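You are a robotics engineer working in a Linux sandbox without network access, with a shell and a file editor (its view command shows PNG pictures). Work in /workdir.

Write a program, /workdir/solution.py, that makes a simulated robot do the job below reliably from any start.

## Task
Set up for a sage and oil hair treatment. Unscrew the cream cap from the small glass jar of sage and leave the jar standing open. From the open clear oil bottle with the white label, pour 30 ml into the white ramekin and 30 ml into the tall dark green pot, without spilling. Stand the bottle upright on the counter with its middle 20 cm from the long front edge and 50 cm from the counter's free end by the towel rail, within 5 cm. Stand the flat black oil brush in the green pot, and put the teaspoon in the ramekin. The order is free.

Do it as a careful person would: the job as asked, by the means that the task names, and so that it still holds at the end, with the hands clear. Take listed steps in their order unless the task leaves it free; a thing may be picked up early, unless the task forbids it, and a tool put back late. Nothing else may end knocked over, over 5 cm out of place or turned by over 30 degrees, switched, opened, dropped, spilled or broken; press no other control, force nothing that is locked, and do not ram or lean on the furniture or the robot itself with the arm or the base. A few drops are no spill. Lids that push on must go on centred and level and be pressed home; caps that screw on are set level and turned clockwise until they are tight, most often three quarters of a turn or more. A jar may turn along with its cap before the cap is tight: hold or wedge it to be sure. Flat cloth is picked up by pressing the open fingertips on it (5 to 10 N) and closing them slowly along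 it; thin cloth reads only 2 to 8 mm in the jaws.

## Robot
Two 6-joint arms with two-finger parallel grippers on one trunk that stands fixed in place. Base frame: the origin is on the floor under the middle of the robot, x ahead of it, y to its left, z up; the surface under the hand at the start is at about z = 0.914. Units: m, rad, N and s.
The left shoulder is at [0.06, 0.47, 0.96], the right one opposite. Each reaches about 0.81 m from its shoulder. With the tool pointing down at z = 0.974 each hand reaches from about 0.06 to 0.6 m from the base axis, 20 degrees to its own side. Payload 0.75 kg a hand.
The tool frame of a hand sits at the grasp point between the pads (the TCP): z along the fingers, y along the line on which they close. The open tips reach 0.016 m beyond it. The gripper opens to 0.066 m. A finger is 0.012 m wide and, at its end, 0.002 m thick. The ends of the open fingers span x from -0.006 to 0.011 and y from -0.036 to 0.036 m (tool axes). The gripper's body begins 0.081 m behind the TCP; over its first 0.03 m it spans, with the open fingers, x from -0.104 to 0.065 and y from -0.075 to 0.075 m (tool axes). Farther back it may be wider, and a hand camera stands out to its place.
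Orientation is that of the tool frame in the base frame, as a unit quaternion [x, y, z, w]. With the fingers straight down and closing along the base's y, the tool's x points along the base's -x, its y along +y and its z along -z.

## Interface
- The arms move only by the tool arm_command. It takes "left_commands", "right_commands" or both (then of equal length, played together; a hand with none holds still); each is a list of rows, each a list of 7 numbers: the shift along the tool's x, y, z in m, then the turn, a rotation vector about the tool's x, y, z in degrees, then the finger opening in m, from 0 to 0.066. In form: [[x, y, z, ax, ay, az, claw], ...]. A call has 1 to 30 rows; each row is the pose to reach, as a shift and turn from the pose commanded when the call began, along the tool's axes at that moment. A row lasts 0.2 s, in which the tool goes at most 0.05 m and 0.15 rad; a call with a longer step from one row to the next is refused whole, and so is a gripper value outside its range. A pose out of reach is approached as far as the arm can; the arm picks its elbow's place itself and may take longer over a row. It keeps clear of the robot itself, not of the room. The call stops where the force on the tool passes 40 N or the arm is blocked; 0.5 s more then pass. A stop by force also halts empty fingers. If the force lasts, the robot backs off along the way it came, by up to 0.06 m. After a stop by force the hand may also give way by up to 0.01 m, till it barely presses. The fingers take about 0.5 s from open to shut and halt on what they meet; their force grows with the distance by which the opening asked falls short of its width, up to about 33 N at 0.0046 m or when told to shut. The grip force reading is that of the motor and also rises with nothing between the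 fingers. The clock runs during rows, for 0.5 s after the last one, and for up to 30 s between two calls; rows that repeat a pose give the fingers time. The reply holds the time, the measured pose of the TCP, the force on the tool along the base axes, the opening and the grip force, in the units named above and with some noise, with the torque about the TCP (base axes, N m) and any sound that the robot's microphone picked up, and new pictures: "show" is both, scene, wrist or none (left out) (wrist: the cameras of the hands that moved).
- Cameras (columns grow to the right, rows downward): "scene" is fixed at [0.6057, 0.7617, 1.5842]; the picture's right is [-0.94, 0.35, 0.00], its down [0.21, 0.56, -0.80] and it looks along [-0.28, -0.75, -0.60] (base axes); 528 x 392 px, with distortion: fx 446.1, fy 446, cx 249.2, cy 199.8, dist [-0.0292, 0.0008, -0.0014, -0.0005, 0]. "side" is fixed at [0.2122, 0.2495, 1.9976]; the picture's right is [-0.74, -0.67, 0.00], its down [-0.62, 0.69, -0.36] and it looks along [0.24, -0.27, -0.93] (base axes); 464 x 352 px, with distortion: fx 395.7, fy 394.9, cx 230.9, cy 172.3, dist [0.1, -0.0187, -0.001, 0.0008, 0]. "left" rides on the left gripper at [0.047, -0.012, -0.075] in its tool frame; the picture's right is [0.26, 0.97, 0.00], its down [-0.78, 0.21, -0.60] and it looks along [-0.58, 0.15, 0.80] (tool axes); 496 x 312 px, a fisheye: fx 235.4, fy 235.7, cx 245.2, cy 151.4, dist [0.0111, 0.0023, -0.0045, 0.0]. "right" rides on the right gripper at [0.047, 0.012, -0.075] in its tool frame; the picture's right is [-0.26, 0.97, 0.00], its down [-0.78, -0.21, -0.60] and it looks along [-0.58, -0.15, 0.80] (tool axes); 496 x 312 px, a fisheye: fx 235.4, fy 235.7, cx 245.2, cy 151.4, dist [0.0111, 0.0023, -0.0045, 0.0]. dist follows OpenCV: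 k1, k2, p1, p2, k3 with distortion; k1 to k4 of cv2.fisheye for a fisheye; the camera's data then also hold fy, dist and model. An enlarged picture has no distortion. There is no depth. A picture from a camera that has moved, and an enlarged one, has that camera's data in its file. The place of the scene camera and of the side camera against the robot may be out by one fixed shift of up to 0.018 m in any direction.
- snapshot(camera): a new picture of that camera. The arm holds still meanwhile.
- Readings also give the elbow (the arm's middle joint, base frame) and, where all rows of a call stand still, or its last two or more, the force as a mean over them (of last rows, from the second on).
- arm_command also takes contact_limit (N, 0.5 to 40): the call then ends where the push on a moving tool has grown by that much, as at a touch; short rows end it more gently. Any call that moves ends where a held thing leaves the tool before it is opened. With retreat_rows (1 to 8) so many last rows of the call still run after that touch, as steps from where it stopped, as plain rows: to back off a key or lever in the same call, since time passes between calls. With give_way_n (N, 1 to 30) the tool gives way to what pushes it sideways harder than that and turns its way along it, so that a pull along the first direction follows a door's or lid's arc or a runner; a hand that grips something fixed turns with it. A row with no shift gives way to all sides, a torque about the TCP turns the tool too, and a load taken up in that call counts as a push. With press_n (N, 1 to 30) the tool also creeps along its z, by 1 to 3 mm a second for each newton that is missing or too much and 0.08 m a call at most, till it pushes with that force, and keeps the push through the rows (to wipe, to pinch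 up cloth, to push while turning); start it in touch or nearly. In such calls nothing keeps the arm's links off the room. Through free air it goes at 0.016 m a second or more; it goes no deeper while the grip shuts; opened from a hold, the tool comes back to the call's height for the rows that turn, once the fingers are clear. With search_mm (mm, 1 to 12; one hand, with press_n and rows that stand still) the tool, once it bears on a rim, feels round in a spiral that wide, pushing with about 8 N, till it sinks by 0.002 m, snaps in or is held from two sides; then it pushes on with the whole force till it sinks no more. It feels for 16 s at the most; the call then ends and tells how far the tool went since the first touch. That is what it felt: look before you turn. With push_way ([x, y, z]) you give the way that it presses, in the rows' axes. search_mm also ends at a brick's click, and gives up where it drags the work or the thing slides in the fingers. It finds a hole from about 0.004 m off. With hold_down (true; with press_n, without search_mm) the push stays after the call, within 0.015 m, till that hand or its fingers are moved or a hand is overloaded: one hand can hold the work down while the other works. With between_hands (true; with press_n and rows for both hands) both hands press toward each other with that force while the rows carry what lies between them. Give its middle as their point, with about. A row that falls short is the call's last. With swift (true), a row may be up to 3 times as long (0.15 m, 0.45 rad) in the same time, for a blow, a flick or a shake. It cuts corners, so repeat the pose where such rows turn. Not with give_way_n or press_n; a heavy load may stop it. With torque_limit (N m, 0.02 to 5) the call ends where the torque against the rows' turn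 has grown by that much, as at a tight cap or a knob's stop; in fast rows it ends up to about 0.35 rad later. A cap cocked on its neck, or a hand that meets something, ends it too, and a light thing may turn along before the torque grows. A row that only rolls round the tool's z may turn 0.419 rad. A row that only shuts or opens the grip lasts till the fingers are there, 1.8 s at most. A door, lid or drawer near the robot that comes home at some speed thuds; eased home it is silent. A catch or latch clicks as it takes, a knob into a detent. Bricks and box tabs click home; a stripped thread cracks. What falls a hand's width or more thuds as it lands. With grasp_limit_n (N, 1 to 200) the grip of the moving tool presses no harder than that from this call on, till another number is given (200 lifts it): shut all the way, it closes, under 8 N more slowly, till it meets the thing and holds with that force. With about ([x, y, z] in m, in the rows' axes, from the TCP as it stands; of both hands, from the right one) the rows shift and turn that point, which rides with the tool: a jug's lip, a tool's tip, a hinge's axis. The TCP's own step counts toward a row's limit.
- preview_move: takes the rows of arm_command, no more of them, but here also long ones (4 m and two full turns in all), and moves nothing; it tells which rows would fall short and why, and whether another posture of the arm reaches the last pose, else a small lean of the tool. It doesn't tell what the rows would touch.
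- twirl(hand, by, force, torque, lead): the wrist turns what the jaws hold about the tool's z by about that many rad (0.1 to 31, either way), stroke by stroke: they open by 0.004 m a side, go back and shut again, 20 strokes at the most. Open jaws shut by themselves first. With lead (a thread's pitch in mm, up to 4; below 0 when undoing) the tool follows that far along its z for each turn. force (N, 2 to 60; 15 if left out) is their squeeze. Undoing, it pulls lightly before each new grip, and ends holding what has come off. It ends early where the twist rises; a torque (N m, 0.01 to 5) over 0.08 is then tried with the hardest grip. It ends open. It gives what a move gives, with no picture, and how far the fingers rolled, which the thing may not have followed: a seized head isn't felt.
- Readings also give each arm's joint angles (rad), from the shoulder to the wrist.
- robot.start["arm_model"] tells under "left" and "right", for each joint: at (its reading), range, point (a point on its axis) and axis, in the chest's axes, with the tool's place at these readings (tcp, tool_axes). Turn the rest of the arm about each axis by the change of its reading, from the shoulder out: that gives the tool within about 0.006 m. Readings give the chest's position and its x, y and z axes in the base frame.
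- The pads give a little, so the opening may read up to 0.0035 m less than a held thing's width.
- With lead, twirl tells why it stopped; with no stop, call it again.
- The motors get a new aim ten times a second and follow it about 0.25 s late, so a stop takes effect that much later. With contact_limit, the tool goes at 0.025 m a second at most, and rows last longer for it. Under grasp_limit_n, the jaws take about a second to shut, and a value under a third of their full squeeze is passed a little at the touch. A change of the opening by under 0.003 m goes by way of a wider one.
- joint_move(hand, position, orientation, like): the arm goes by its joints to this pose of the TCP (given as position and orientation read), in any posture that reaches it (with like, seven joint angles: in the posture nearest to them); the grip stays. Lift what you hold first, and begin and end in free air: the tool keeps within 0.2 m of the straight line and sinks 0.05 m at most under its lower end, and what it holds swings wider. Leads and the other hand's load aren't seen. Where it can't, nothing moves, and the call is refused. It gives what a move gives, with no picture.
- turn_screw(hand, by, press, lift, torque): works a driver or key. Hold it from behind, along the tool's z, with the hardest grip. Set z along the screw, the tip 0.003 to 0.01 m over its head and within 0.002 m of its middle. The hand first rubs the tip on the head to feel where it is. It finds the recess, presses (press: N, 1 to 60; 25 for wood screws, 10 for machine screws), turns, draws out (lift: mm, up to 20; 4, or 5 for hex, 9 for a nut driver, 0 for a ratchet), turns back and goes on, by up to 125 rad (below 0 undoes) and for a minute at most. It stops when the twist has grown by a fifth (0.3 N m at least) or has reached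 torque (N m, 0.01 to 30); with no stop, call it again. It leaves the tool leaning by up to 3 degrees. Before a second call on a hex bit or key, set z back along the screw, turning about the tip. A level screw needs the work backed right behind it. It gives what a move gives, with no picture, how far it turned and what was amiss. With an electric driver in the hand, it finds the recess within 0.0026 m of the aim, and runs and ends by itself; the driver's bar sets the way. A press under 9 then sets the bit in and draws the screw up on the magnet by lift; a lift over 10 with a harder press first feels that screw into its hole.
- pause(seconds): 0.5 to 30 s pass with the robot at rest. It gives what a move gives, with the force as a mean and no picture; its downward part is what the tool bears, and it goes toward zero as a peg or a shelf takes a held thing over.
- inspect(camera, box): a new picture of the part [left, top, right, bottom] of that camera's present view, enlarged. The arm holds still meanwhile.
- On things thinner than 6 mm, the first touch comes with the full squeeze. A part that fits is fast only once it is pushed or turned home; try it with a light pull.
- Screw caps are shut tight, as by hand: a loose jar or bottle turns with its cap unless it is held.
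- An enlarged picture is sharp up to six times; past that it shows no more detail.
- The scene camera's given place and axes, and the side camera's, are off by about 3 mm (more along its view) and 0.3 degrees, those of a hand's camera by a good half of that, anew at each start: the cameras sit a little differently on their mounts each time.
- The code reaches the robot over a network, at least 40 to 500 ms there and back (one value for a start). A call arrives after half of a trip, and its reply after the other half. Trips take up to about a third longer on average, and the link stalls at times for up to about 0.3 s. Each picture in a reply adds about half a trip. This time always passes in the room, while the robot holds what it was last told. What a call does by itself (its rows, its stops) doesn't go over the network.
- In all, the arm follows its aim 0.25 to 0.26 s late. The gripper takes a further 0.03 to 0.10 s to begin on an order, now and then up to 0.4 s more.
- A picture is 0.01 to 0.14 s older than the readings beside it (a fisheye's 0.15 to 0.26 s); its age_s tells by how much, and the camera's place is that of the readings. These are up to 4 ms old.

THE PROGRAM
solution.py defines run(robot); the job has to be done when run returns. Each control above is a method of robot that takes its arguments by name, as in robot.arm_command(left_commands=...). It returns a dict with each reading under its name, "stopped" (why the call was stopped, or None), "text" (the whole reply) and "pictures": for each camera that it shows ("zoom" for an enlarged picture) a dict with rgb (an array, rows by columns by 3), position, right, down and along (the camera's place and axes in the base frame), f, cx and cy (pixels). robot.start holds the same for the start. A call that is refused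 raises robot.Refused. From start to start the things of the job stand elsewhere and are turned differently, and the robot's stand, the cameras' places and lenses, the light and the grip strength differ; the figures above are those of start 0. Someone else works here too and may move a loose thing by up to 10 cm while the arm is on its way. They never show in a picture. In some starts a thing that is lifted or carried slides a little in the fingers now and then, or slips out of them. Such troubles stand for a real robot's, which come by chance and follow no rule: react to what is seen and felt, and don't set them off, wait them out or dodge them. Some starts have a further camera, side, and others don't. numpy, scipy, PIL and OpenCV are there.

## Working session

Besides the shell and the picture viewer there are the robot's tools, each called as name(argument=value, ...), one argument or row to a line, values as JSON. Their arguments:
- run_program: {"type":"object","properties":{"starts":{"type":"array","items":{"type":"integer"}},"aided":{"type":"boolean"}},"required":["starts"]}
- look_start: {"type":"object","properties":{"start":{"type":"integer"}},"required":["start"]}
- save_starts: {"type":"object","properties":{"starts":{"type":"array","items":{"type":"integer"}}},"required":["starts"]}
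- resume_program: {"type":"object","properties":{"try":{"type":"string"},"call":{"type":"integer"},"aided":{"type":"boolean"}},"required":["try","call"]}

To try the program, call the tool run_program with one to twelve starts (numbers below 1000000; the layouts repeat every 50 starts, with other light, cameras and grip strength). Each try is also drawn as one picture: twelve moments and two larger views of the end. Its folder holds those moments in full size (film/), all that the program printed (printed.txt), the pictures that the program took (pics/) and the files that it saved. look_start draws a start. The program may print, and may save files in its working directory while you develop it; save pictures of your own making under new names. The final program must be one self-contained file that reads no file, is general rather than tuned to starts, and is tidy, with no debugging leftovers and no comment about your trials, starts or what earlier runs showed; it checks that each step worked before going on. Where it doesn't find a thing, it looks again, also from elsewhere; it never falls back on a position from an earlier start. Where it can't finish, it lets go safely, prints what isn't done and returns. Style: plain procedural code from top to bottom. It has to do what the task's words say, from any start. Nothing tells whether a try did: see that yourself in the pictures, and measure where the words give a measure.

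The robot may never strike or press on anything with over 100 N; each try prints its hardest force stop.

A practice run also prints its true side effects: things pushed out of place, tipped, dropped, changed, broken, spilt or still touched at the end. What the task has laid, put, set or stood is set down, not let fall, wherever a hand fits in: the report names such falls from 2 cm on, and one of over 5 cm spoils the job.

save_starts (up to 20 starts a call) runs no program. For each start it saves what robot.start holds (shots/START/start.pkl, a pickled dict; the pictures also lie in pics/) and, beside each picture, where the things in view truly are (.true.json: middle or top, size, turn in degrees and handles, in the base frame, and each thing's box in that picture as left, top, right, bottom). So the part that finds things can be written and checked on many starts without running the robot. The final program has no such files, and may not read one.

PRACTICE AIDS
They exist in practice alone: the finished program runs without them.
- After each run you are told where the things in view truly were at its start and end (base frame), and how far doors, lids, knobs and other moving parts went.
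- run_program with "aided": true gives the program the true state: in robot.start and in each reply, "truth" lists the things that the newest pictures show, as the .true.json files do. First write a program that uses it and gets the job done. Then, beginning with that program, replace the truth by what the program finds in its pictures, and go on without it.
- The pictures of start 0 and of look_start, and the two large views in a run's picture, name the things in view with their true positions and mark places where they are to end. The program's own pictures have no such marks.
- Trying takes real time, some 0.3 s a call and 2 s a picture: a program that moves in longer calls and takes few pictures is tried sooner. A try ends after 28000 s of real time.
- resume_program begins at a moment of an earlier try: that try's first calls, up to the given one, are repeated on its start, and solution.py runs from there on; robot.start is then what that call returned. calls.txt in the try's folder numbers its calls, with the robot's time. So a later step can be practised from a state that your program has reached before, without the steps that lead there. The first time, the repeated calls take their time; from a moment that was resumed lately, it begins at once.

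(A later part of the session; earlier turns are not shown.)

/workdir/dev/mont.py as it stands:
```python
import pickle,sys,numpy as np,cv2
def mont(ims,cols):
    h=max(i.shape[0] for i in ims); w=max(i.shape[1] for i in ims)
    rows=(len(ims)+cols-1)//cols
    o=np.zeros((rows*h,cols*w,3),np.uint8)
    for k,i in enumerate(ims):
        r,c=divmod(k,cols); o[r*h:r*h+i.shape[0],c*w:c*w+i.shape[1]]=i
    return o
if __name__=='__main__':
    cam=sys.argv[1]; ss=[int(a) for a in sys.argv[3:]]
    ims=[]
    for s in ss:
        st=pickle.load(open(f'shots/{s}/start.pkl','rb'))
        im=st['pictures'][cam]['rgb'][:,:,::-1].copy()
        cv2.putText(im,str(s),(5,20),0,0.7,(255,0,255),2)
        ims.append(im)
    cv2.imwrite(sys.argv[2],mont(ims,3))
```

run_program(
  starts=[623,624,625,626,627,628,629,630,631,632,633,634],
)

```text
start 623: the program ran to its end; ended at 771 s after 544 calls; force stops 1, the hardest at 40 N; side effects: none; picture: runs/033_start623/film.png
truly, at the start (base frame, m): sage jar middle [0.45, -0.208, 0.961], turned 147.0 degrees; coconut oil bottle middle [0.516, -0.06, 0.984], turned -178.0 degrees; oil dish middle [0.552, 0.028, 0.937], turned -6.0 degrees; brush pot middle [0.519, 0.255, 0.964], turned 9.0 degrees; counter front top [0.435, -0.4, 0.914], turned -180.0 degrees; oil brush middle [0.388, 0.244, 0.918], turned 95.0 degrees; teaspoon middle [0.369, 0.093, 0.921], turned -179.0 degrees; spice jar lid middle [0.45, -0.208, 1.005], turned 147.0 degrees
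truly, at the end (base frame, m): sage jar middle [0.449, -0.208, 0.961], turned 136.0 degrees; coconut oil bottle middle [0.496, -0.127, 0.984], turned -12.0 degrees; oil dish middle [0.552, 0.028, 0.937], turned -6.0 degrees; brush pot middle [0.519, 0.255, 0.964], turned 9.0 degrees; counter front top [0.435, -0.4, 0.914], turned -180.0 degrees; oil brush middle [0.523, 0.232, 1.013], turned 100.0 degrees; teaspoon middle [0.569, 0.001, 0.956], turned 118.0 degrees; spice jar lid middle [0.358, -0.235, 0.922], turned 95.0 degrees
truly, parts that move: pink clip lever turns from 0 (shut) to 34 (open) degrees: -0 at the start, -0 to -0 on the way, -0 at the end; black clip lever turns from 0 (shut) to 34 (open) degrees: -0 at the start, -0 to -0 on the way, -0 at the end; teal clip lever turns from 0 (shut) to 34 (open) degrees: -0 at the start, -0 to -0 on the way, -0 at the end; brown claw clip wing turns from 0 (shut) to 58 (open) degrees: -0 at the start, -0 to -0 on the way, -0 at the end; curling iron clamp turns from 0 (shut) to 24 (open) degrees: -0 at the start, -0 to -0 on the way, -0 at the end; second end chest drawer slides from 0 (shut) to 455 (open) mm: 0 at the start, 0 to 0 on the way, 0 at the end; top end chest drawer slides from 0 (shut) to 455 (open) mm: 0 at the start, 0 to 0 on the way, 0 at the end; curling iron dial turns from 0 (shut) to 240 (open) degrees: 0 at the start, 0 to 0 on the way, 0 at the end
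While trying to pour 30 ml into the pot: the bottle has shifted in the fingers.
While trying to put the teaspoon in the ramekin: the spoon has been moved.
Poured, by the level in the bottle: 29.4 ml into the ramekin, 32.1 ml into the pot.
All done.

start 624: the program ran to its end; ended at 584 s after 438 calls; force stops 0; side effects: none; picture: runs/033_start624/film.png
truly, at the start (base frame, m): sage jar middle [0.43, -0.199, 0.961], turned 141.0 degrees; coconut oil bottle middle [0.518, -0.202, 0.984], turned 83.0 degrees; oil dish middle [0.507, -0.081, 0.937], turned -26.0 degrees; brush pot middle [0.504, 0.025, 0.964], turned 4.0 degrees; oil brush middle [0.479, 0.162, 0.918], turned -2.0 degrees; teaspoon middle [0.342, 0.029, 0.921], turned 127.0 degrees; spice jar lid middle [0.43, -0.199, 1.005], turned 141.0 degrees
truly, at the end (base frame, m): sage jar middle [0.431, -0.2, 0.961], turned 140.0 degrees; coconut oil bottle middle [0.504, -0.221, 0.984], turned 108.0 degrees; oil dish middle [0.507, -0.081, 0.937], turned -26.0 degrees; brush pot middle [0.504, 0.025, 0.964], turned 4.0 degrees; counter front top [0.435, -0.5, 0.914], turned -180.0 degrees; oil brush middle [0.508, 0.002, 1.013], turned 99.0 degrees; teaspoon middle [0.511, -0.113, 0.956], turned 98.0 degrees; spice jar lid middle [0.356, -0.256, 0.922], turned 89.0 degrees
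truly, parts that move: black clip lever turns from 0 (shut) to 34 (open) degrees: -0 at the start, -0 to -0 on the way, -0 at the end; pink clip lever turns from 0 (shut) to 34 (open) degrees: -0 at the start, -0 to -0 on the way, -0 at the end; teal clip lever turns from 0 (shut) to 34 (open) degrees: -0 at the start, -0 to -0 on the way, -0 at the end; top end chest drawer slides from 0 (shut) to 455 (open) mm: 0 at the start, 0 to 0 on the way, 0 at the end; curling iron clamp turns from 0 (shut) to 24 (open) degrees: -0 at the start, -0 to -0 on the way, -0 at the end; brown claw clip wing turns from 0 (shut) to 58 (open) degrees: -0 at the start, -0 to -0 on the way, -0 at the end; second end chest drawer slides from 0 (shut) to 455 (open) mm: 0 at the start, 0 to 0 on the way, 0 at the end; curling iron dial turns from 0 (shut) to 240 (open) degrees: 0 at the start, 0 to 0 on the way, 0 at the end
Poured, by the level in the bottle: 30.4 ml into the ramekin, 29.9 ml into the pot.
All done.

start 625: the program ran to its end; ended at 823 s after 603 calls; force stops 0; side effects: none; picture: runs/033_start625/film.png
truly, at the start (base frame, m): sage jar middle [0.5, -0.288, 0.961], turned -132.0 degrees; coconut oil bottle middle [0.52, -0.196, 0.984], turned -36.0 degrees; oil dish middle [0.561, 0.012, 0.937], turned 62.0 degrees; brush pot middle [0.498, 0.129, 0.964], turned 84.0 degrees; counter front top [0.435, -0.45, 0.914], turned -180.0 degrees; oil brush middle [0.391, 0.23, 0.918], turned 5.0 degrees; teaspoon middle [0.347, 0.068, 0.921], turned -35.0 degrees; spice jar lid middle [0.5, -0.288, 1.005], turned -132.0 degrees
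truly, at the end (base frame, m): sage jar middle [0.501, -0.288, 0.961], turned -137.0 degrees; coconut oil bottle middle [0.497, -0.167, 0.984], turned -75.0 degrees; oil dish middle [0.561, 0.012, 0.937], turned 62.0 degrees; brush pot middle [0.498, 0.129, 0.964], turned 84.0 degrees; counter front top [0.435, -0.45, 0.914], turned -180.0 degrees; oil brush middle [0.491, 0.107, 1.013], turned 73.0 degrees; teaspoon middle [0.532, 0.003, 0.955], turned 27.0 degrees
truly, parts that move: black clip lever turns from 0 (shut) to 34 (open) degrees: -0 at the start, -0 to -0 on the way, -0 at the end; pink clip lever turns from 0 (shut) to 34 (open) degrees: -0 at the start, -0 to -0 on the way, -0 at the end; teal clip lever turns from 0 (shut) to 34 (open) degrees: -0 at the start, -0 to -0 on the way, -0 at the end; brown claw clip wing turns from 0 (shut) to 58 (open) degrees: -0 at the start, -0 to -0 on the way, -0 at the end; top end chest drawer slides from 0 (shut) to 455 (open) mm: 0 at the start, 0 to 0 on the way, 0 at the end; curling iron clamp turns from 0 (shut) to 24 (open) degrees: -0 at the start, -0 to -0 on the way, -0 at the end; curling iron dial turns from 0 (shut) to 240 (open) degrees: 0 at the start, 0 to 0 on the way, 0 at the end; second end chest drawer slides from 0 (shut) to 455 (open) mm: 0 at the start, 0 to 0 on the way, 0 at the end
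While trying to pour 30 ml into the pot: the right hand has no room or reach.
While trying to pour 30 ml into the pot: the right hand has no room or reach.
Poured, by the level in the bottle: 29.4 ml into the ramekin, 29.3 ml into the pot.
All done.

start 626: the program ran to its end; ended at 716 s after 518 calls; force stops 0; side effects: none; picture: runs/033_start626/film.png
truly, at the start (base frame, m): sage jar middle [0.445, -0.197, 0.961], turned -161.0 degrees; coconut oil bottle middle [0.536, -0.217, 0.984], turned 34.0 degrees; oil dish middle [0.497, -0.012, 0.937], turned 72.0 degrees; brush pot middle [0.479, 0.124, 0.964], turned 9.0 degrees; counter front top [0.485, -0.45, 0.914], turned -180.0 degrees; oil brush middle [0.582, 0.184, 0.918], turned 97.0 degrees; teaspoon middle [0.366, -0.016, 0.921], turned -90.0 degrees; spice jar lid middle [0.445, -0.197, 1.005], turned -161.0 degrees
truly, at the end (base frame, m): sage jar middle [0.447, -0.193, 0.961], turned -161.0 degrees; coconut oil bottle middle [0.546, -0.174, 0.984], turned 123.0 degrees; oil dish middle [0.497, -0.012, 0.937], turned 72.0 degrees; brush pot middle [0.479, 0.124, 0.964], turned 9.0 degrees; counter front top [0.485, -0.45, 0.914], turned -180.0 degrees; oil brush middle [0.472, 0.102, 1.013], turned 75.0 degrees; teaspoon middle [0.469, 0.001, 0.956], turned -20.0 degrees; spice jar lid middle [0.494, -0.292, 0.922], turned 137.0 degrees
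truly, parts that move: black clip lever turns from 0 (shut) to 34 (open) degrees: -0 at the start, -0 to -0 on the way, -0 at the end; pink clip lever turns from 0 (shut) to 34 (open) degrees: -0 at the start, -0 to -0 on the way, -0 at the end; teal clip lever turns from 0 (shut) to 34 (open) degrees: -0 at the start, -0 to -0 on the way, -0 at the end; brown claw clip wing turns from 0 (shut) to 58 (open) degrees: -0 at the start, -0 to -0 on the way, -0 at the end; top end chest drawer slides from 0 (shut) to 455 (open) mm: 0 at the start, 0 to 0 on the way, 0 at the end; curling iron clamp turns from 0 (shut) to 24 (open) degrees: -0 at the start, -0 to -0 on the way, -0 at the end; curling iron dial turns from 0 (shut) to 240 (open) degrees: 0 at the start, 0 to 0 on the way, 0 at the end
While trying to put the teaspoon in the ramekin: the spoon has been moved.
Poured, by the level in the bottle: 29.7 ml into the ramekin, 29.3 ml into the pot.
All done.

start 627: the program ran to its end; ended at 852 s after 638 calls; force stops 0; side effects: none; picture: runs/033_start627/film.png
truly, at the start (base frame, m): sage jar middle [0.523, -0.313, 0.961], turned -170.0 degrees; coconut oil bottle middle [0.495, -0.185, 0.984], turned -23.0 degrees; oil dish middle [0.534, -0.042, 0.937], turned -80.0 degrees; brush pot middle [0.537, 0.11, 0.964], turned -177.0 degrees; counter front top [0.435, -0.45, 0.914], turned -180.0 degrees; oil brush middle [0.449, 0.257, 0.918], turned -39.0 degrees; teaspoon middle [0.393, 0.059, 0.921], turned -36.0 degrees; spice jar lid middle [0.523, -0.313, 1.005], turned -170.0 degrees
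truly, at the end (base frame, m): sage jar middle [0.524, -0.312, 0.961], turned 177.0 degrees; coconut oil bottle middle [0.501, -0.169, 0.984], turned -75.0 degrees; oil dish middle [0.534, -0.042, 0.937], turned -80.0 degrees; brush pot middle [0.537, 0.11, 0.964], turned -177.0 degrees; counter front top [0.435, -0.45, 0.914], turned -180.0 degrees; oil brush middle [0.543, 0.088, 1.013], turned 103.0 degrees; teaspoon middle [0.541, -0.01, 0.956], turned -95.0 degrees; spice jar lid middle [0.359, -0.232, 0.922], turned 150.0 degrees
truly, parts that move: black clip lever turns from 0 (shut) to 34 (open) degrees: -0 at the start, -0 to -0 on the way, -0 at the end; pink clip lever turns from 0 (shut) to 34 (open) degrees: -0 at the start, -0 to -0 on the way, -0 at the end; teal clip lever turns from 0 (shut) to 34 (open) degrees: -0 at the start, -0 to -0 on the way, -0 at the end; brown claw clip wing turns from 0 (shut) to 58 (open) degrees: -0 at the start, -0 to -0 on the way, -0 at the end; curling iron clamp turns from 0 (shut) to 24 (open) degrees: -0 at the start, -0 to -0 on the way, -0 at the end; second end chest drawer slides from 0 (shut) to 455 (open) mm: 0 at the start, 0 to 0 on the way, 0 at the end; top end chest drawer slides from 0 (shut) to 455 (open) mm: 0 at the start, 0 to 0 on the way, 0 at the end; curling iron dial turns from 0 (shut) to 240 (open) degrees: 0 at the start, 0 to 0 on the way, 0 at the end
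While trying to pour 30 ml into the pot: the bottle has shifted in the fingers.
Poured, by the level in the bottle: 30.7 ml into the ramekin, 28.6 ml into the pot.
All done.

start 628: the program ran to its end; ended at 760 s after 495 calls; force stops 2, the hardest at 40 N; side effects: none; picture: runs/033_start628/film.png
truly, at the start (base frame, m): sage jar middle [0.429, -0.392, 0.961], turned 177.0 degrees; coconut oil bottle middle [0.464, -0.16, 0.984], turned -128.0 degrees; oil dish middle [0.514, -0.05, 0.937], turned -9.0 degrees; brush pot middle [0.494, 0.141, 0.964], turned -1.0 degrees; counter front top [0.385, -0.5, 0.914], turned -180.0 degrees; oil brush middle [0.321, 0.16, 0.918], turned -168.0 degrees; teaspoon middle [0.306, 0.01, 0.921], turned -68.0 degrees; spice jar lid middle [0.429, -0.392, 1.005], turned 177.0 degrees; pink clip lever middle [0.62, -0.35, 0.929], turned to -0.0 degrees (shut 0.0, open 34.0); elastic hair tie middle [0.634, -0.441, 0.916]; hair lock middle [0.71, -0.517, 1.217]; hair lock middle [0.71, -0.507, 1.224]; hair lock middle [0.71, -0.528, 1.212]; hair lock middle [0.71, -0.539, 1.208]; sectioning clip middle [0.62, -0.35, 0.922], turned -172.0 degrees; hair lock middle [0.71, -0.55, 1.213]
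truly, at the end (base frame, m): sage jar middle [0.429, -0.393, 0.961], turned 176.0 degrees; coconut oil bottle middle [0.449, -0.228, 0.984], turned 116.0 degrees; oil dish middle [0.514, -0.05, 0.937], turned -9.0 degrees; brush pot middle [0.494, 0.141, 0.964], turned -1.0 degrees; counter front top [0.385, -0.5, 0.914], turned -180.0 degrees; oil brush middle [0.515, 0.149, 1.013], turned -158.0 degrees; teaspoon middle [0.522, -0.013, 0.958], turned -101.0 degrees
truly, parts that move: pink clip lever turns from 0 (shut) to 34 (open) degrees: -0 at the start, -0 to -0 on the way, -0 at the end; black clip lever turns from 0 (shut) to 34 (open) degrees: -0 at the start, -0 to -0 on the way, -0 at the end; teal clip lever turns from 0 (shut) to 34 (open) degrees: -0 at the start, -0 to -0 on the way, -0 at the end; brown claw clip wing turns from 0 (shut) to 58 (open) degrees: -0 at the start, -0 to -0 on the way, -0 at the end; curling iron clamp turns from 0 (shut) to 24 (open) degrees: -0 at the start, -0 to -0 on the way, -0 at the end; curling iron dial turns from 0 (shut) to 240 (open) degrees: 0 at the start, 0 to 0 on the way, 0 at the end; second end chest drawer slides from 0 (shut) to 455 (open) mm: 0 at the start, 0 to 0 on the way, 0 at the end; top end chest drawer slides from 0 (shut) to 455 (open) mm: 0 at the start, 0 to 0 on the way, 0 at the end
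Poured, by the level in the bottle: 29.1 ml into the ramekin, 29.8 ml into the pot.
All done.

start 629: the program ran to its end; ended at 701 s after 512 calls; force stops 7, the hardest at 40 N; side effects: none; picture: runs/033_start629/film.png
truly, at the start (base frame, m): sage jar middle [0.444, -0.188, 0.961], turned -57.0 degrees; coconut oil bottle middle [0.544, -0.191, 0.984], turned -150.0 degrees; oil dish middle [0.612, 0.009, 0.937], turned -29.0 degrees; brush pot middle [0.469, 0.036, 0.964], turned -5.0 degrees; counter front top [0.485, -0.45, 0.914], turned -180.0 degrees; oil brush middle [0.47, 0.184, 0.918], turned 2.0 degrees; teaspoon middle [0.397, 0.069, 0.921], turned 88.0 degrees; spice jar lid middle [0.444, -0.188, 1.005], turned -57.0 degrees
truly, at the end (base frame, m): sage jar middle [0.445, -0.19, 0.961], turned -57.0 degrees; coconut oil bottle middle [0.548, -0.174, 0.984], turned -108.0 degrees; oil dish middle [0.612, 0.009, 0.937], turned -29.0 degrees; brush pot middle [0.469, 0.036, 0.964], turned -5.0 degrees; counter front top [0.485, -0.45, 0.914], turned -180.0 degrees; oil brush middle [0.47, 0.013, 1.013], turned 93.0 degrees; teaspoon middle [0.604, -0.021, 0.955], turned 58.0 degrees; spice jar lid middle [0.41, -0.265, 0.922], turned -102.0 degrees
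truly, parts that move: black clip lever turns from 0 (shut) to 34 (open) degrees: -0 at the start, -0 to -0 on the way, -0 at the end; pink clip lever turns from 0 (shut) to 34 (open) degrees: -0 at the start, -0 to -0 on the way, -0 at the end; teal clip lever turns from 0 (shut) to 34 (open) degrees: -0 at the start, -0 to -0 on the way, -0 at the end; brown claw clip wing turns from 0 (shut) to 58 (open) degrees: -0 at the start, -0 to -0 on the way, -0 at the end; top end chest drawer slides from 0 (shut) to 455 (open) mm: 0 at the start, 0 to 0 on the way, 0 at the end; curling iron clamp turns from 0 (shut) to 24 (open) degrees: -0 at the start, -0 to -0 on the way, -0 at the end
While trying to pour 30 ml into the ramekin: the bottle slipped out of the fingers.
While trying to put the teaspoon in the ramekin: the spoon slipped out of the fingers.
Poured, by the level in the bottle: 30.3 ml into the ramekin, 29.9 ml into the pot.
All done.

start 630: the program ran to its end; ended at 637 s after 437 calls; force stops 0; side effects: none; picture: runs/033_start630/film.png
truly, at the start (base frame, m): sage jar middle [0.347, -0.169, 0.961], turned -99.0 degrees; coconut oil bottle middle [0.442, -0.111, 0.984], turned 77.0 degrees; oil dish middle [0.446, 0.065, 0.937], turned 3.0 degrees; brush pot middle [0.495, 0.164, 0.964], turned -93.0 degrees; counter front top [0.385, -0.4, 0.914], turned -180.0 degrees; oil brush middle [0.42, 0.25, 0.918], turned 0.0 degrees; teaspoon middle [0.305, 0.177, 0.921], turned -165.0 degrees; spice jar lid middle [0.347, -0.169, 1.005], turned -99.0 degrees; hair lock middle [0.71, -0.461, 1.213]; hair lock middle [0.71, -0.472, 1.214]; hair lock middle [0.71, -0.45, 1.213]; hair lock middle [0.71, -0.439, 1.208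]; hair lock middle [0.71, -0.483, 1.218]; hair lock middle [0.71, -0.428, 1.212]; hair lock middle [0.71, -0.493, 1.222]; hair lock middle [0.71, -0.417, 1.217]
truly, at the end (base frame, m): sage jar middle [0.348, -0.17, 0.961], turned -100.0 degrees; coconut oil bottle middle [0.443, -0.115, 0.984], turned 101.0 degrees; oil dish middle [0.446, 0.065, 0.937], turned 3.0 degrees; brush pot middle [0.495, 0.164, 0.964], turned -93.0 degrees; counter front top [0.385, -0.4, 0.914], turned -180.0 degrees; oil brush middle [0.5, 0.142, 1.013], turned 103.0 degrees; teaspoon middle [0.476, 0.052, 0.956], turned 159.0 degrees; spice jar lid middle [0.307, -0.242, 0.922], turned -142.0 degrees
truly, parts that move: pink clip lever turns from 0 (shut) to 34 (open) degrees: -0 at the start, -0 to -0 on the way, -0 at the end; black clip lever turns from 0 (shut) to 34 (open) degrees: -0 at the start, -0 to -0 on the way, -0 at the end; teal clip lever turns from 0 (shut) to 34 (open) degrees: -0 at the start, -0 to -0 on the way, -0 at the end; brown claw clip wing turns from 0 (shut) to 58 (open) degrees: -0 at the start, -0 to -0 on the way, -0 at the end; top end chest drawer slides from 0 (shut) to 455 (open) mm: 0 at the start, 0 to 0 on the way, 0 at the end; curling iron clamp turns from 0 (shut) to 24 (open) degrees: -0 at the start, -0 to -0 on the way, -0 at the end; curling iron dial turns from 0 (shut) to 240 (open) degrees: 0 at the start, 0 to 0 on the way, 0 at the end; second end chest drawer slides from 0 (shut) to 455 (open) mm: 0 at the start, 0 to 0 on the way, 0 at the end
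Poured, by the level in the bottle: 31.3 ml into the ramekin, 29.3 ml into the pot.
All done.

start 631: the program ran to its end; ended at 722 s after 518 calls; force stops 0; side effects: none; picture: runs/033_start631/film.png
truly, at the start (base frame, m): sage jar middle [0.576, -0.236, 0.961], turned 119.0 degrees; coconut oil bottle middle [0.599, -0.022, 0.984], turned -151.0 degrees; oil dish middle [0.64, 0.104, 0.937], turned 21.0 degrees; brush pot middle [0.644, 0.22, 0.964], turned 175.0 degrees; counter front top [0.535, -0.35, 0.914], turned -180.0 degrees; oil brush middle [0.597, 0.311, 0.918], turned -13.0 degrees; teaspoon middle [0.53, 0.166, 0.921], turned -96.0 degrees; spice jar lid middle [0.576, -0.236, 1.005], turned 119.0 degrees
truly, at the end (base frame, m): sage jar middle [0.574, -0.235, 0.961], turned 118.0 degrees; coconut oil bottle middle [0.601, -0.077, 0.984], turned 116.0 degrees; oil dish middle [0.64, 0.104, 0.937], turned 22.0 degrees; brush pot middle [0.644, 0.22, 0.964], turned 175.0 degrees; counter front top [0.535, -0.35, 0.914], turned -180.0 degrees; oil brush middle [0.652, 0.198, 1.013], turned 111.0 degrees; teaspoon middle [0.604, 0.104, 0.957], turned -2.0 degrees; spice jar lid middle [0.457, -0.253, 0.922], turned 79.0 degrees
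truly, parts that move: pink clip lever turns from 0 (shut) to 34 (open) degrees: -0 at the start, -0 to -0 on the way, -0 at the end; black clip lever turns from 0 (shut) to 34 (open) degrees: -0 at the start, -0 to -0 on the way, -0 at the end; teal clip lever turns from 0 (shut) to 34 (open) degrees: -0 at the start, -0 to -0 on the way, -0 at the end; top end chest drawer slides from 0 (shut) to 455 (open) mm: 0 at the start, 0 to 0 on the way, 0 at the end; curling iron clamp turns from 0 (shut) to 24 (open) degrees: -0 at the start, -0 to -0 on the way, -0 at the end; second end chest drawer slides from 0 (shut) to 455 (open) mm: 0 at the start, 0 to 0 on the way, 0 at the end; brown claw clip wing turns from 0 (shut) to 58 (open) degrees: -0 at the start, -0 to -0 on the way, -0 at the end; curling iron dial turns from 0 (shut) to 240 (open) degrees: 0 at the start, 0 to 0 on the way, 0 at the end
Poured, by the level in the bottle: 29.3 ml into the ramekin, 28.9 ml into the pot.
All done.

start 632: the program ran to its end; ended at 1285 s after 890 calls; force stops 0; side effects: oil bottle tipped; spilled 66 ml or g; something was spilt; picture: runs/033_start632/film.png
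truly, at the start (base frame, m): sage jar middle [0.555, -0.303, 0.961], turned 172.0 degrees; coconut oil bottle middle [0.601, -0.09, 0.984], turned -1.0 degrees; oil dish middle [0.489, -0.009, 0.937], turned 38.0 degrees; brush pot middle [0.593, 0.125, 0.964], turned -12.0 degrees; counter front top [0.535, -0.45, 0.914], turned -180.0 degrees; oil brush middle [0.569, 0.23, 0.918], turned 160.0 degrees; teaspoon middle [0.477, -0.154, 0.921], turned -54.0 degrees; spice jar lid middle [0.555, -0.303, 1.005], turned 172.0 degrees
truly, at the end (base frame, m): sage jar middle [0.559, -0.302, 0.961], turned -178.0 degrees; coconut oil bottle middle [0.428, -0.231, 0.937], turned 151.0 degrees; oil dish middle [0.489, -0.009, 0.937], turned 38.0 degrees; brush pot middle [0.593, 0.125, 0.964], turned -12.0 degrees; counter front top [0.535, -0.45, 0.914], turned -180.0 degrees; oil brush middle [0.616, 0.125, 1.013], turned -179.0 degrees; teaspoon middle [0.496, 0.024, 0.957], turned -101.0 degrees; spice jar lid middle [0.455, -0.325, 0.922], turned 134.0 degrees
truly, parts that move: black clip lever turns from 0 (shut) to 34 (open) degrees: -0 at the start, -0 to -0 on the way, -0 at the end; pink clip lever turns from 0 (shut) to 34 (open) degrees: -0 at the start, -0 to -0 on the way, -0 at the end; teal clip lever turns from 0 (shut) to 34 (open) degrees: -0 at the start, -0 to -0 on the way, -0 at the end; top end chest drawer slides from 0 (shut) to 455 (open) mm: 0 at the start, 0 to 0 on the way, 0 at the end; curling iron clamp turns from 0 (shut) to 24 (open) degrees: -0 at the start, -0 to -0 on the way, -0 at the end; brown claw clip wing turns from 0 (shut) to 58 (open) degrees: -0 at the start, -0 to -0 on the way, -0 at the end; second end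 chest drawer slides from 0 (shut) to 455 (open) mm: 0 at the start, 0 to 0 on the way, 0 at the end; curling iron dial turns from 0 (shut) to 240 (open) degrees: 0 at the start, 0 to 0 on the way, 0 at the end
While trying to pour 30 ml into the ramekin: the bottle is no longer where it was.
While trying to pour 30 ml into the ramekin: the bottle is no longer where it was.
While trying to pour 30 ml into the ramekin: the bottle is no longer where it was.
While trying to pour 30 ml into the ramekin: the bottle is no longer where it was.
While trying to pour 30 ml into the ramekin: the bottle is no longer where it was.
While trying to pour 30 ml into the pot: the bottle is no longer where it was.
While trying to pour 30 ml into the pot: the bottle is no longer where it was.
While trying to pour 30 ml into the pot: the bottle is no longer where it was.
While trying to pour 30 ml into the pot: the bottle is no longer where it was.
While trying to pour 30 ml into the pot: the bottle is no longer where it was.
While trying to stand the bottle at its place: the bottle is no longer where it was.
While trying to stand the bottle at its place: the bottle is no longer where it was.
While trying to stand the bottle at its place: the bottle is no longer where it was.
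While trying to stand the bottle at its place: the bottle is no longer where it was.
While trying to stand the bottle at its place: the bottle is no longer where it was.
While trying to pour 30 ml into the ramekin: the bottle is no longer where it was.
While trying to pour 30 ml into the ramekin: the bottle is no longer where it was.
While trying to pour 30 ml into the pot: the bottle is no longer where it was.
While trying to pour 30 ml into the pot: the bottle is no longer where it was.
While trying to stand the bottle at its place: the bottle is no longer where it was.
While trying to stand the bottle at its place: the bottle is no longer where it was.
Poured, by the level in the bottle: 0.0 ml into the ramekin, 0.0 ml into the pot.
Not done: pour 30 ml into the ramekin; pour 30 ml into the pot; stand the bottle at its place.

start 633: the program ran to its end; ended at 695 s after 460 calls; force stops 0; side effects: none; picture: runs/033_start633/film.png
truly, at the start (base frame, m): sage jar middle [0.517, -0.291, 0.961], turned -112.0 degrees; coconut oil bottle middle [0.555, -0.208, 0.984], turned -81.0 degrees; oil dish middle [0.594, -0.053, 0.937], turned 135.0 degrees; brush pot middle [0.462, 0.065, 0.964], turned 19.0 degrees; counter front top [0.485, -0.5, 0.914], turned 180.0 degrees; oil brush middle [0.517, 0.17, 0.918], turned -165.0 degrees; teaspoon middle [0.475, -0.115, 0.921], turned -105.0 degrees; spice jar lid middle [0.517, -0.291, 1.005], turned -112.0 degrees
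truly, at the end (base frame, m): sage jar middle [0.52, -0.293, 0.961], turned -114.0 degrees; coconut oil bottle middle [0.569, -0.215, 0.984], turned -26.0 degrees; oil dish middle [0.594, -0.053, 0.937], turned 135.0 degrees; brush pot middle [0.462, 0.065, 0.964], turned 19.0 degrees; counter front top [0.485, -0.5, 0.914], turned 180.0 degrees; oil brush middle [0.485, 0.066, 1.013], turned -177.0 degrees; teaspoon middle [0.591, -0.02, 0.956], turned -79.0 degrees; spice jar lid middle [0.408, -0.279, 0.922], turned -146.0 degrees
truly, parts that move: black clip lever turns from 0 (shut) to 34 (open) degrees: -0 at the start, -0 to -0 on the way, -0 at the end; pink clip lever turns from 0 (shut) to 34 (open) degrees: -0 at the start, -0 to -0 on the way, -0 at the end; teal clip lever turns from 0 (shut) to 34 (open) degrees: -0 at the start, -0 to -0 on the way, -0 at the end; top end chest drawer slides from 0 (shut) to 455 (open) mm: 0 at the start, 0 to 0 on the way, 0 at the end; curling iron clamp turns from 0 (shut) to 24 (open) degrees: -0 at the start, -0 to -0 on the way, -0 at the end; second end chest drawer slides from 0 (shut) to 455 (open) mm: 0 at the start, 0 to 0 on the way, 0 at the end; curling iron dial turns from 0 (shut) to 240 (open) degrees: 0 at the start, 0 to 0 on the way, 0 at the end; brown claw clip wing turns from 0 (shut) to 58 (open) degrees: -0 at the start, -0 to -0 on the way, -0 at the end
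Poured, by the level in the bottle: 30.2 ml into the ramekin, 29.2 ml into the pot.
All done.

start 634: the program ran to its end; ended at 680 s after 507 calls; force stops 0; side effects: none; picture: runs/033_start634/film.png
truly, at the start (base frame, m): sage jar middle [0.527, -0.343, 0.961], turned -132.0 degrees; coconut oil bottle middle [0.549, -0.178, 0.984], turned 172.0 degrees; oil dish middle [0.549, 0.017, 0.937], turned -153.0 degrees; brush pot middle [0.55, 0.175, 0.964], turned -119.0 degrees; counter front top [0.485, -0.4, 0.914], turned -180.0 degrees; oil brush middle [0.454, 0.301, 0.918], turned -169.0 degrees; teaspoon middle [0.4, -0.06, 0.921], turned -97.0 degrees; spice jar lid middle [0.527, -0.343, 1.005], turned -132.0 degrees
truly, at the end (base frame, m): sage jar middle [0.529, -0.342, 0.961], turned -134.0 degrees; coconut oil bottle middle [0.549, -0.125, 0.984], turned 131.0 degrees; oil dish middle [0.549, 0.017, 0.937], turned -153.0 degrees; brush pot middle [0.55, 0.175, 0.964], turned -119.0 degrees; counter front top [0.485, -0.4, 0.914], turned -180.0 degrees; oil brush middle [0.572, 0.181, 1.013], turned -164.0 degrees; teaspoon middle [0.518, 0.007, 0.956], turned 18.0 degrees; spice jar lid middle [0.41, -0.303, 0.922], turned -180.0 degrees
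truly, parts that move: pink clip lever turns from 0 (shut) to 34 (open) degrees: -0 at the start, -0 to -0 on the way, -0 at the end; black clip lever turns from 0 (shut) to 34 (open) degrees: -0 at the start, -0 to -0 on the way, -0 at the end; teal clip lever turns from 0 (shut) to 34 (open) degrees: -0 at the start, -0 to -0 on the way, -0 at the end; brown claw clip wing turns from 0 (shut) to 58 (open) degrees: -0 at the start, -0 to -0 on the way, -0 at the end; top end chest drawer slides from 0 (shut) to 455 (open) mm: 0 at the start, 0 to 0 on the way, 0 at the end; curling iron clamp turns from 0 (shut) to 24 (open) degrees: -0 at the start, -0 to -0 on the way, -0 at the end; curling iron dial turns from 0 (shut) to 240 (open) degrees: 0 at the start, 0 to 0 on the way, 0 at the end
Poured, by the level in the bottle: 29.0 ml into the ramekin, 28.7 ml into the pot.
All done.
```

```bash
cd /workdir; cat dev/seq.py; cat dev/gauges.py; cat dev/ends.py; ls runs/033_start632 runs/033_start632/pics | head -80; sed -n 1,90p runs/033_start632/calls.txt | cut -c1-200
```

```text
# seq.py run from to camera-kinds [every]: the pictures of a plain run between two calls
import glob,cv2,sys,numpy as np,os
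sys.path.insert(0,'/workdir/dev')
from mont import mont
run='/workdir/runs/'+sys.argv[1]
calls=[l.split() for l in open(run+'/calls.txt')]
shots=[(int(c[0]),c[1]) for c in calls if c[3] in('snapshot','inspect')]
files=sorted([f for f in glob.glob(run+'/pics/*.png') if not os.path.basename(f).startswith('000')],key=lambda f:int(os.path.basename(f).split('_')[0]))
ims=[]
for (n,t),f in zip(shots,files):
    if int(sys.argv[2])<=n<=int(sys.argv[3]) and any(k in os.path.basename(f) for k in sys.argv[4].split(',')):
        im=cv2.resize(cv2.imread(f),(330,220),interpolation=cv2.INTER_AREA); cv2.putText(im,f'{n} t{t} {f.split("_")[-1][:-4]}',(4,16),0,.55,(255,255,255),2); ims.append(im)
ims=ims[::int(sys.argv[5]) if len(sys.argv)>5 else 1]; print(len(ims))
cv2.imwrite('/workdir/v/a.png',mont(ims[:36],6))
# gauges.py prefix [from to]: the gauge pictures of plain runs, one row for each run
import glob,cv2,sys,numpy as np,os
sys.path.insert(0,'/workdir/dev')
from mont import mont
def gauges(run):
    calls=[l.split() for l in open(run+'/calls.txt')]
    shots=[int(c[0]) for c in calls if c[3] in('snapshot','inspect')]
    files=sorted([f for f in glob.glob(run+'/pics/*.png') if not os.path.basename(f).startswith('000')],key=lambda f:int(os.path.basename(f).split('_')[0]))
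    F=dict(zip(shots,files))
    return [(int(calls[i+1][0]),F[int(calls[i+1][0])]) for i,c in enumerate(calls[:-1]) if c[3]=='pause' and calls[i+1][3]=='snapshot']
if __name__=='__main__':
    runs=sorted(glob.glob(f'/workdir/runs/{sys.argv[1]}*'))
    if len(sys.argv)>2: runs=runs[int(sys.argv[2]):int(sys.argv[3])]
    rows=[]
    for run in runs:
        g=gauges(run); print(run[-3:],len(g)); ims=[]
        for n,f in g[:12]:
            im=cv2.imread(f); h,w=im.shape[:2]; im=im[:int(.85*h),w//2-(110 if 'right' in f else 75):][:,:170].copy()
            im=cv2.resize(im,(165,260)); cv2.putText(im,f'{run[-3:]}:{n}',(2,252),0,.55,(255,0,255),2); ims.append(im)
        rows+=ims+[np.zeros((260,165,3),np.uint8)]*(12-len(ims))
    cv2.imwrite('/workdir/v/a.png',mont(rows,12))
# ends.py prefix : the last scene frame of each try, cropped to the work area
import sys,glob,cv2,numpy as np
sys.path.insert(0,'/workdir/dev')
from mont import mont
ims=[]
for run in sorted(glob.glob(f'/workdir/runs/{sys.argv[1]}*')):
    f=sorted(glob.glob(run+'/film/*.png'))
    if len(f)<12: continue
    im=cv2.imread(f[11]); h,w=im.shape[:2]
    im=cv2.resize(im[int(.17*h):int(.87*h),int(.17*w):int(.72*w)],(480,456),interpolation=cv2.INTER_CUBIC)
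    cv2.putText(im,run.split('start')[-1],(4,20),0,.7,(255,255,255),2); ims.append(im)
cv2.imwrite('/workdir/v/a.png',mont(ims,4))
runs/033_start632:
calls.txt
film
film.png
pics
printed.txt
solution.py

runs/033_start632/pics:
000_left.json
000_left.png
000_right.json
000_right.png
000_scene.json
000_scene.png
000_side.json
000_side.png
001_zoom.json
001_zoom.png
002_zoom.json
002_zoom.png
003_zoom.json
003_zoom.png
004_zoom.json
004_zoom.png
005_zoom.json
005_zoom.png
006_zoom.json
006_zoom.png
009_right.json
009_right.png
012_right.json
012_right.png
014_right.json
014_right.png
017_right.json
017_right.png
021_right.json
021_right.png
024_right.json
024_right.png
028_left.json
028_left.png
031_left.json
031_left.png
033_left.json
033_left.png
036_left.json
036_left.png
040_left.json
040_left.png
043_left.json
043_left.png
046_scene.json
046_scene.png
047_side.json
047_side.png
048_scene.json
048_scene.png
049_side.json
049_side.png
052_right.json
052_right.png
058_right.json
058_right.png
062_right.json
062_right.png
067_right.json
067_right.png
080_right.json
080_right.png
081_scene.json
081_scene.png
082_side.json
082_side.png
086_right.json
086_right.png
087_scene.json
087_scene.png
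088_side.json
1 0.2 s inspect
2 0.4 s inspect
3 0.6 s inspect
4 0.9 s inspect
5 1.1 s inspect
6 1.3 s inspect
7 5.1 s arm_command
8 5.2 s snapshot
9 10.4 s arm_command
10 10.7 s snapshot
11 15.3 s arm_command
12 15.4 s snapshot
13 20.6 s arm_command
14 20.8 s snapshot
15 27.8 s arm_command
16 30.1 s arm_command
17 30.2 s snapshot
18 33.4 s arm_command
19 33.5 s snapshot
20 38.8 s arm_command
21 41.6 s arm_command
22 41.8 s snapshot
23 46.7 s arm_command
24 46.8 s snapshot
25 51.4 s arm_command
26 51.5 s snapshot
27 56.7 s arm_command
28 56.8 s snapshot
29 63.7 s arm_command
30 66.1 s arm_command
31 66.2 s snapshot
32 69.3 s arm_command
33 69.4 s snapshot
34 74.6 s arm_command
35 75.0 s snapshot
36 75.3 s snapshot
37 79.1 s snapshot
38 79.3 s snapshot
39 84.4 s arm_command
40 84.5 s snapshot
41 89.3 s arm_command
42 90.2 s arm_command
43 91.0 s arm_command
44 91.9 s arm_command
45 92.0 s snapshot
46 97.7 s arm_command
47 98.7 s arm_command
48 98.8 s snapshot
49 101.0 s arm_command
50 102.6 s arm_command
51 103.5 s arm_command
52 103.7 s snapshot
53 105.8 s arm_command
54 108.3 s arm_command
55 109.5 s arm_command
56 111.6 s arm_command
57 112.5 s arm_command
58 113.3 s arm_command
59 114.2 s arm_command
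60 115.0 s arm_command
61 115.9 s arm_command
62 116.7 s arm_command
63 116.9 s snapshot
64 118.6 s snapshot
65 118.8 s snapshot
66 122.6 s arm_command
67 123.7 s arm_command
68 124.5 s arm_command
69 124.7 s snapshot
70 125.7 s snapshot
71 125.9 s snapshot
72 127.2 s arm_command
73 129.0 s arm_command
74 129.9 s arm_command
75 130.7 s arm_command
76 131.6 s arm_command
77 132.5 s arm_command
78 133.3 s arm_command
79 134.2 s arm_command
80 135.2 s arm_command
81 136.1 s arm_command
82 136.9 s arm_command
83 137.8 s arm_command
84 138.7 s arm_command
85 139.5 s arm_command
86 141.6 s arm_command
87 144.3 s arm_command
88 144.4 s snapshot
89 144.7 s snapshot
90 145.0 s inspect
```

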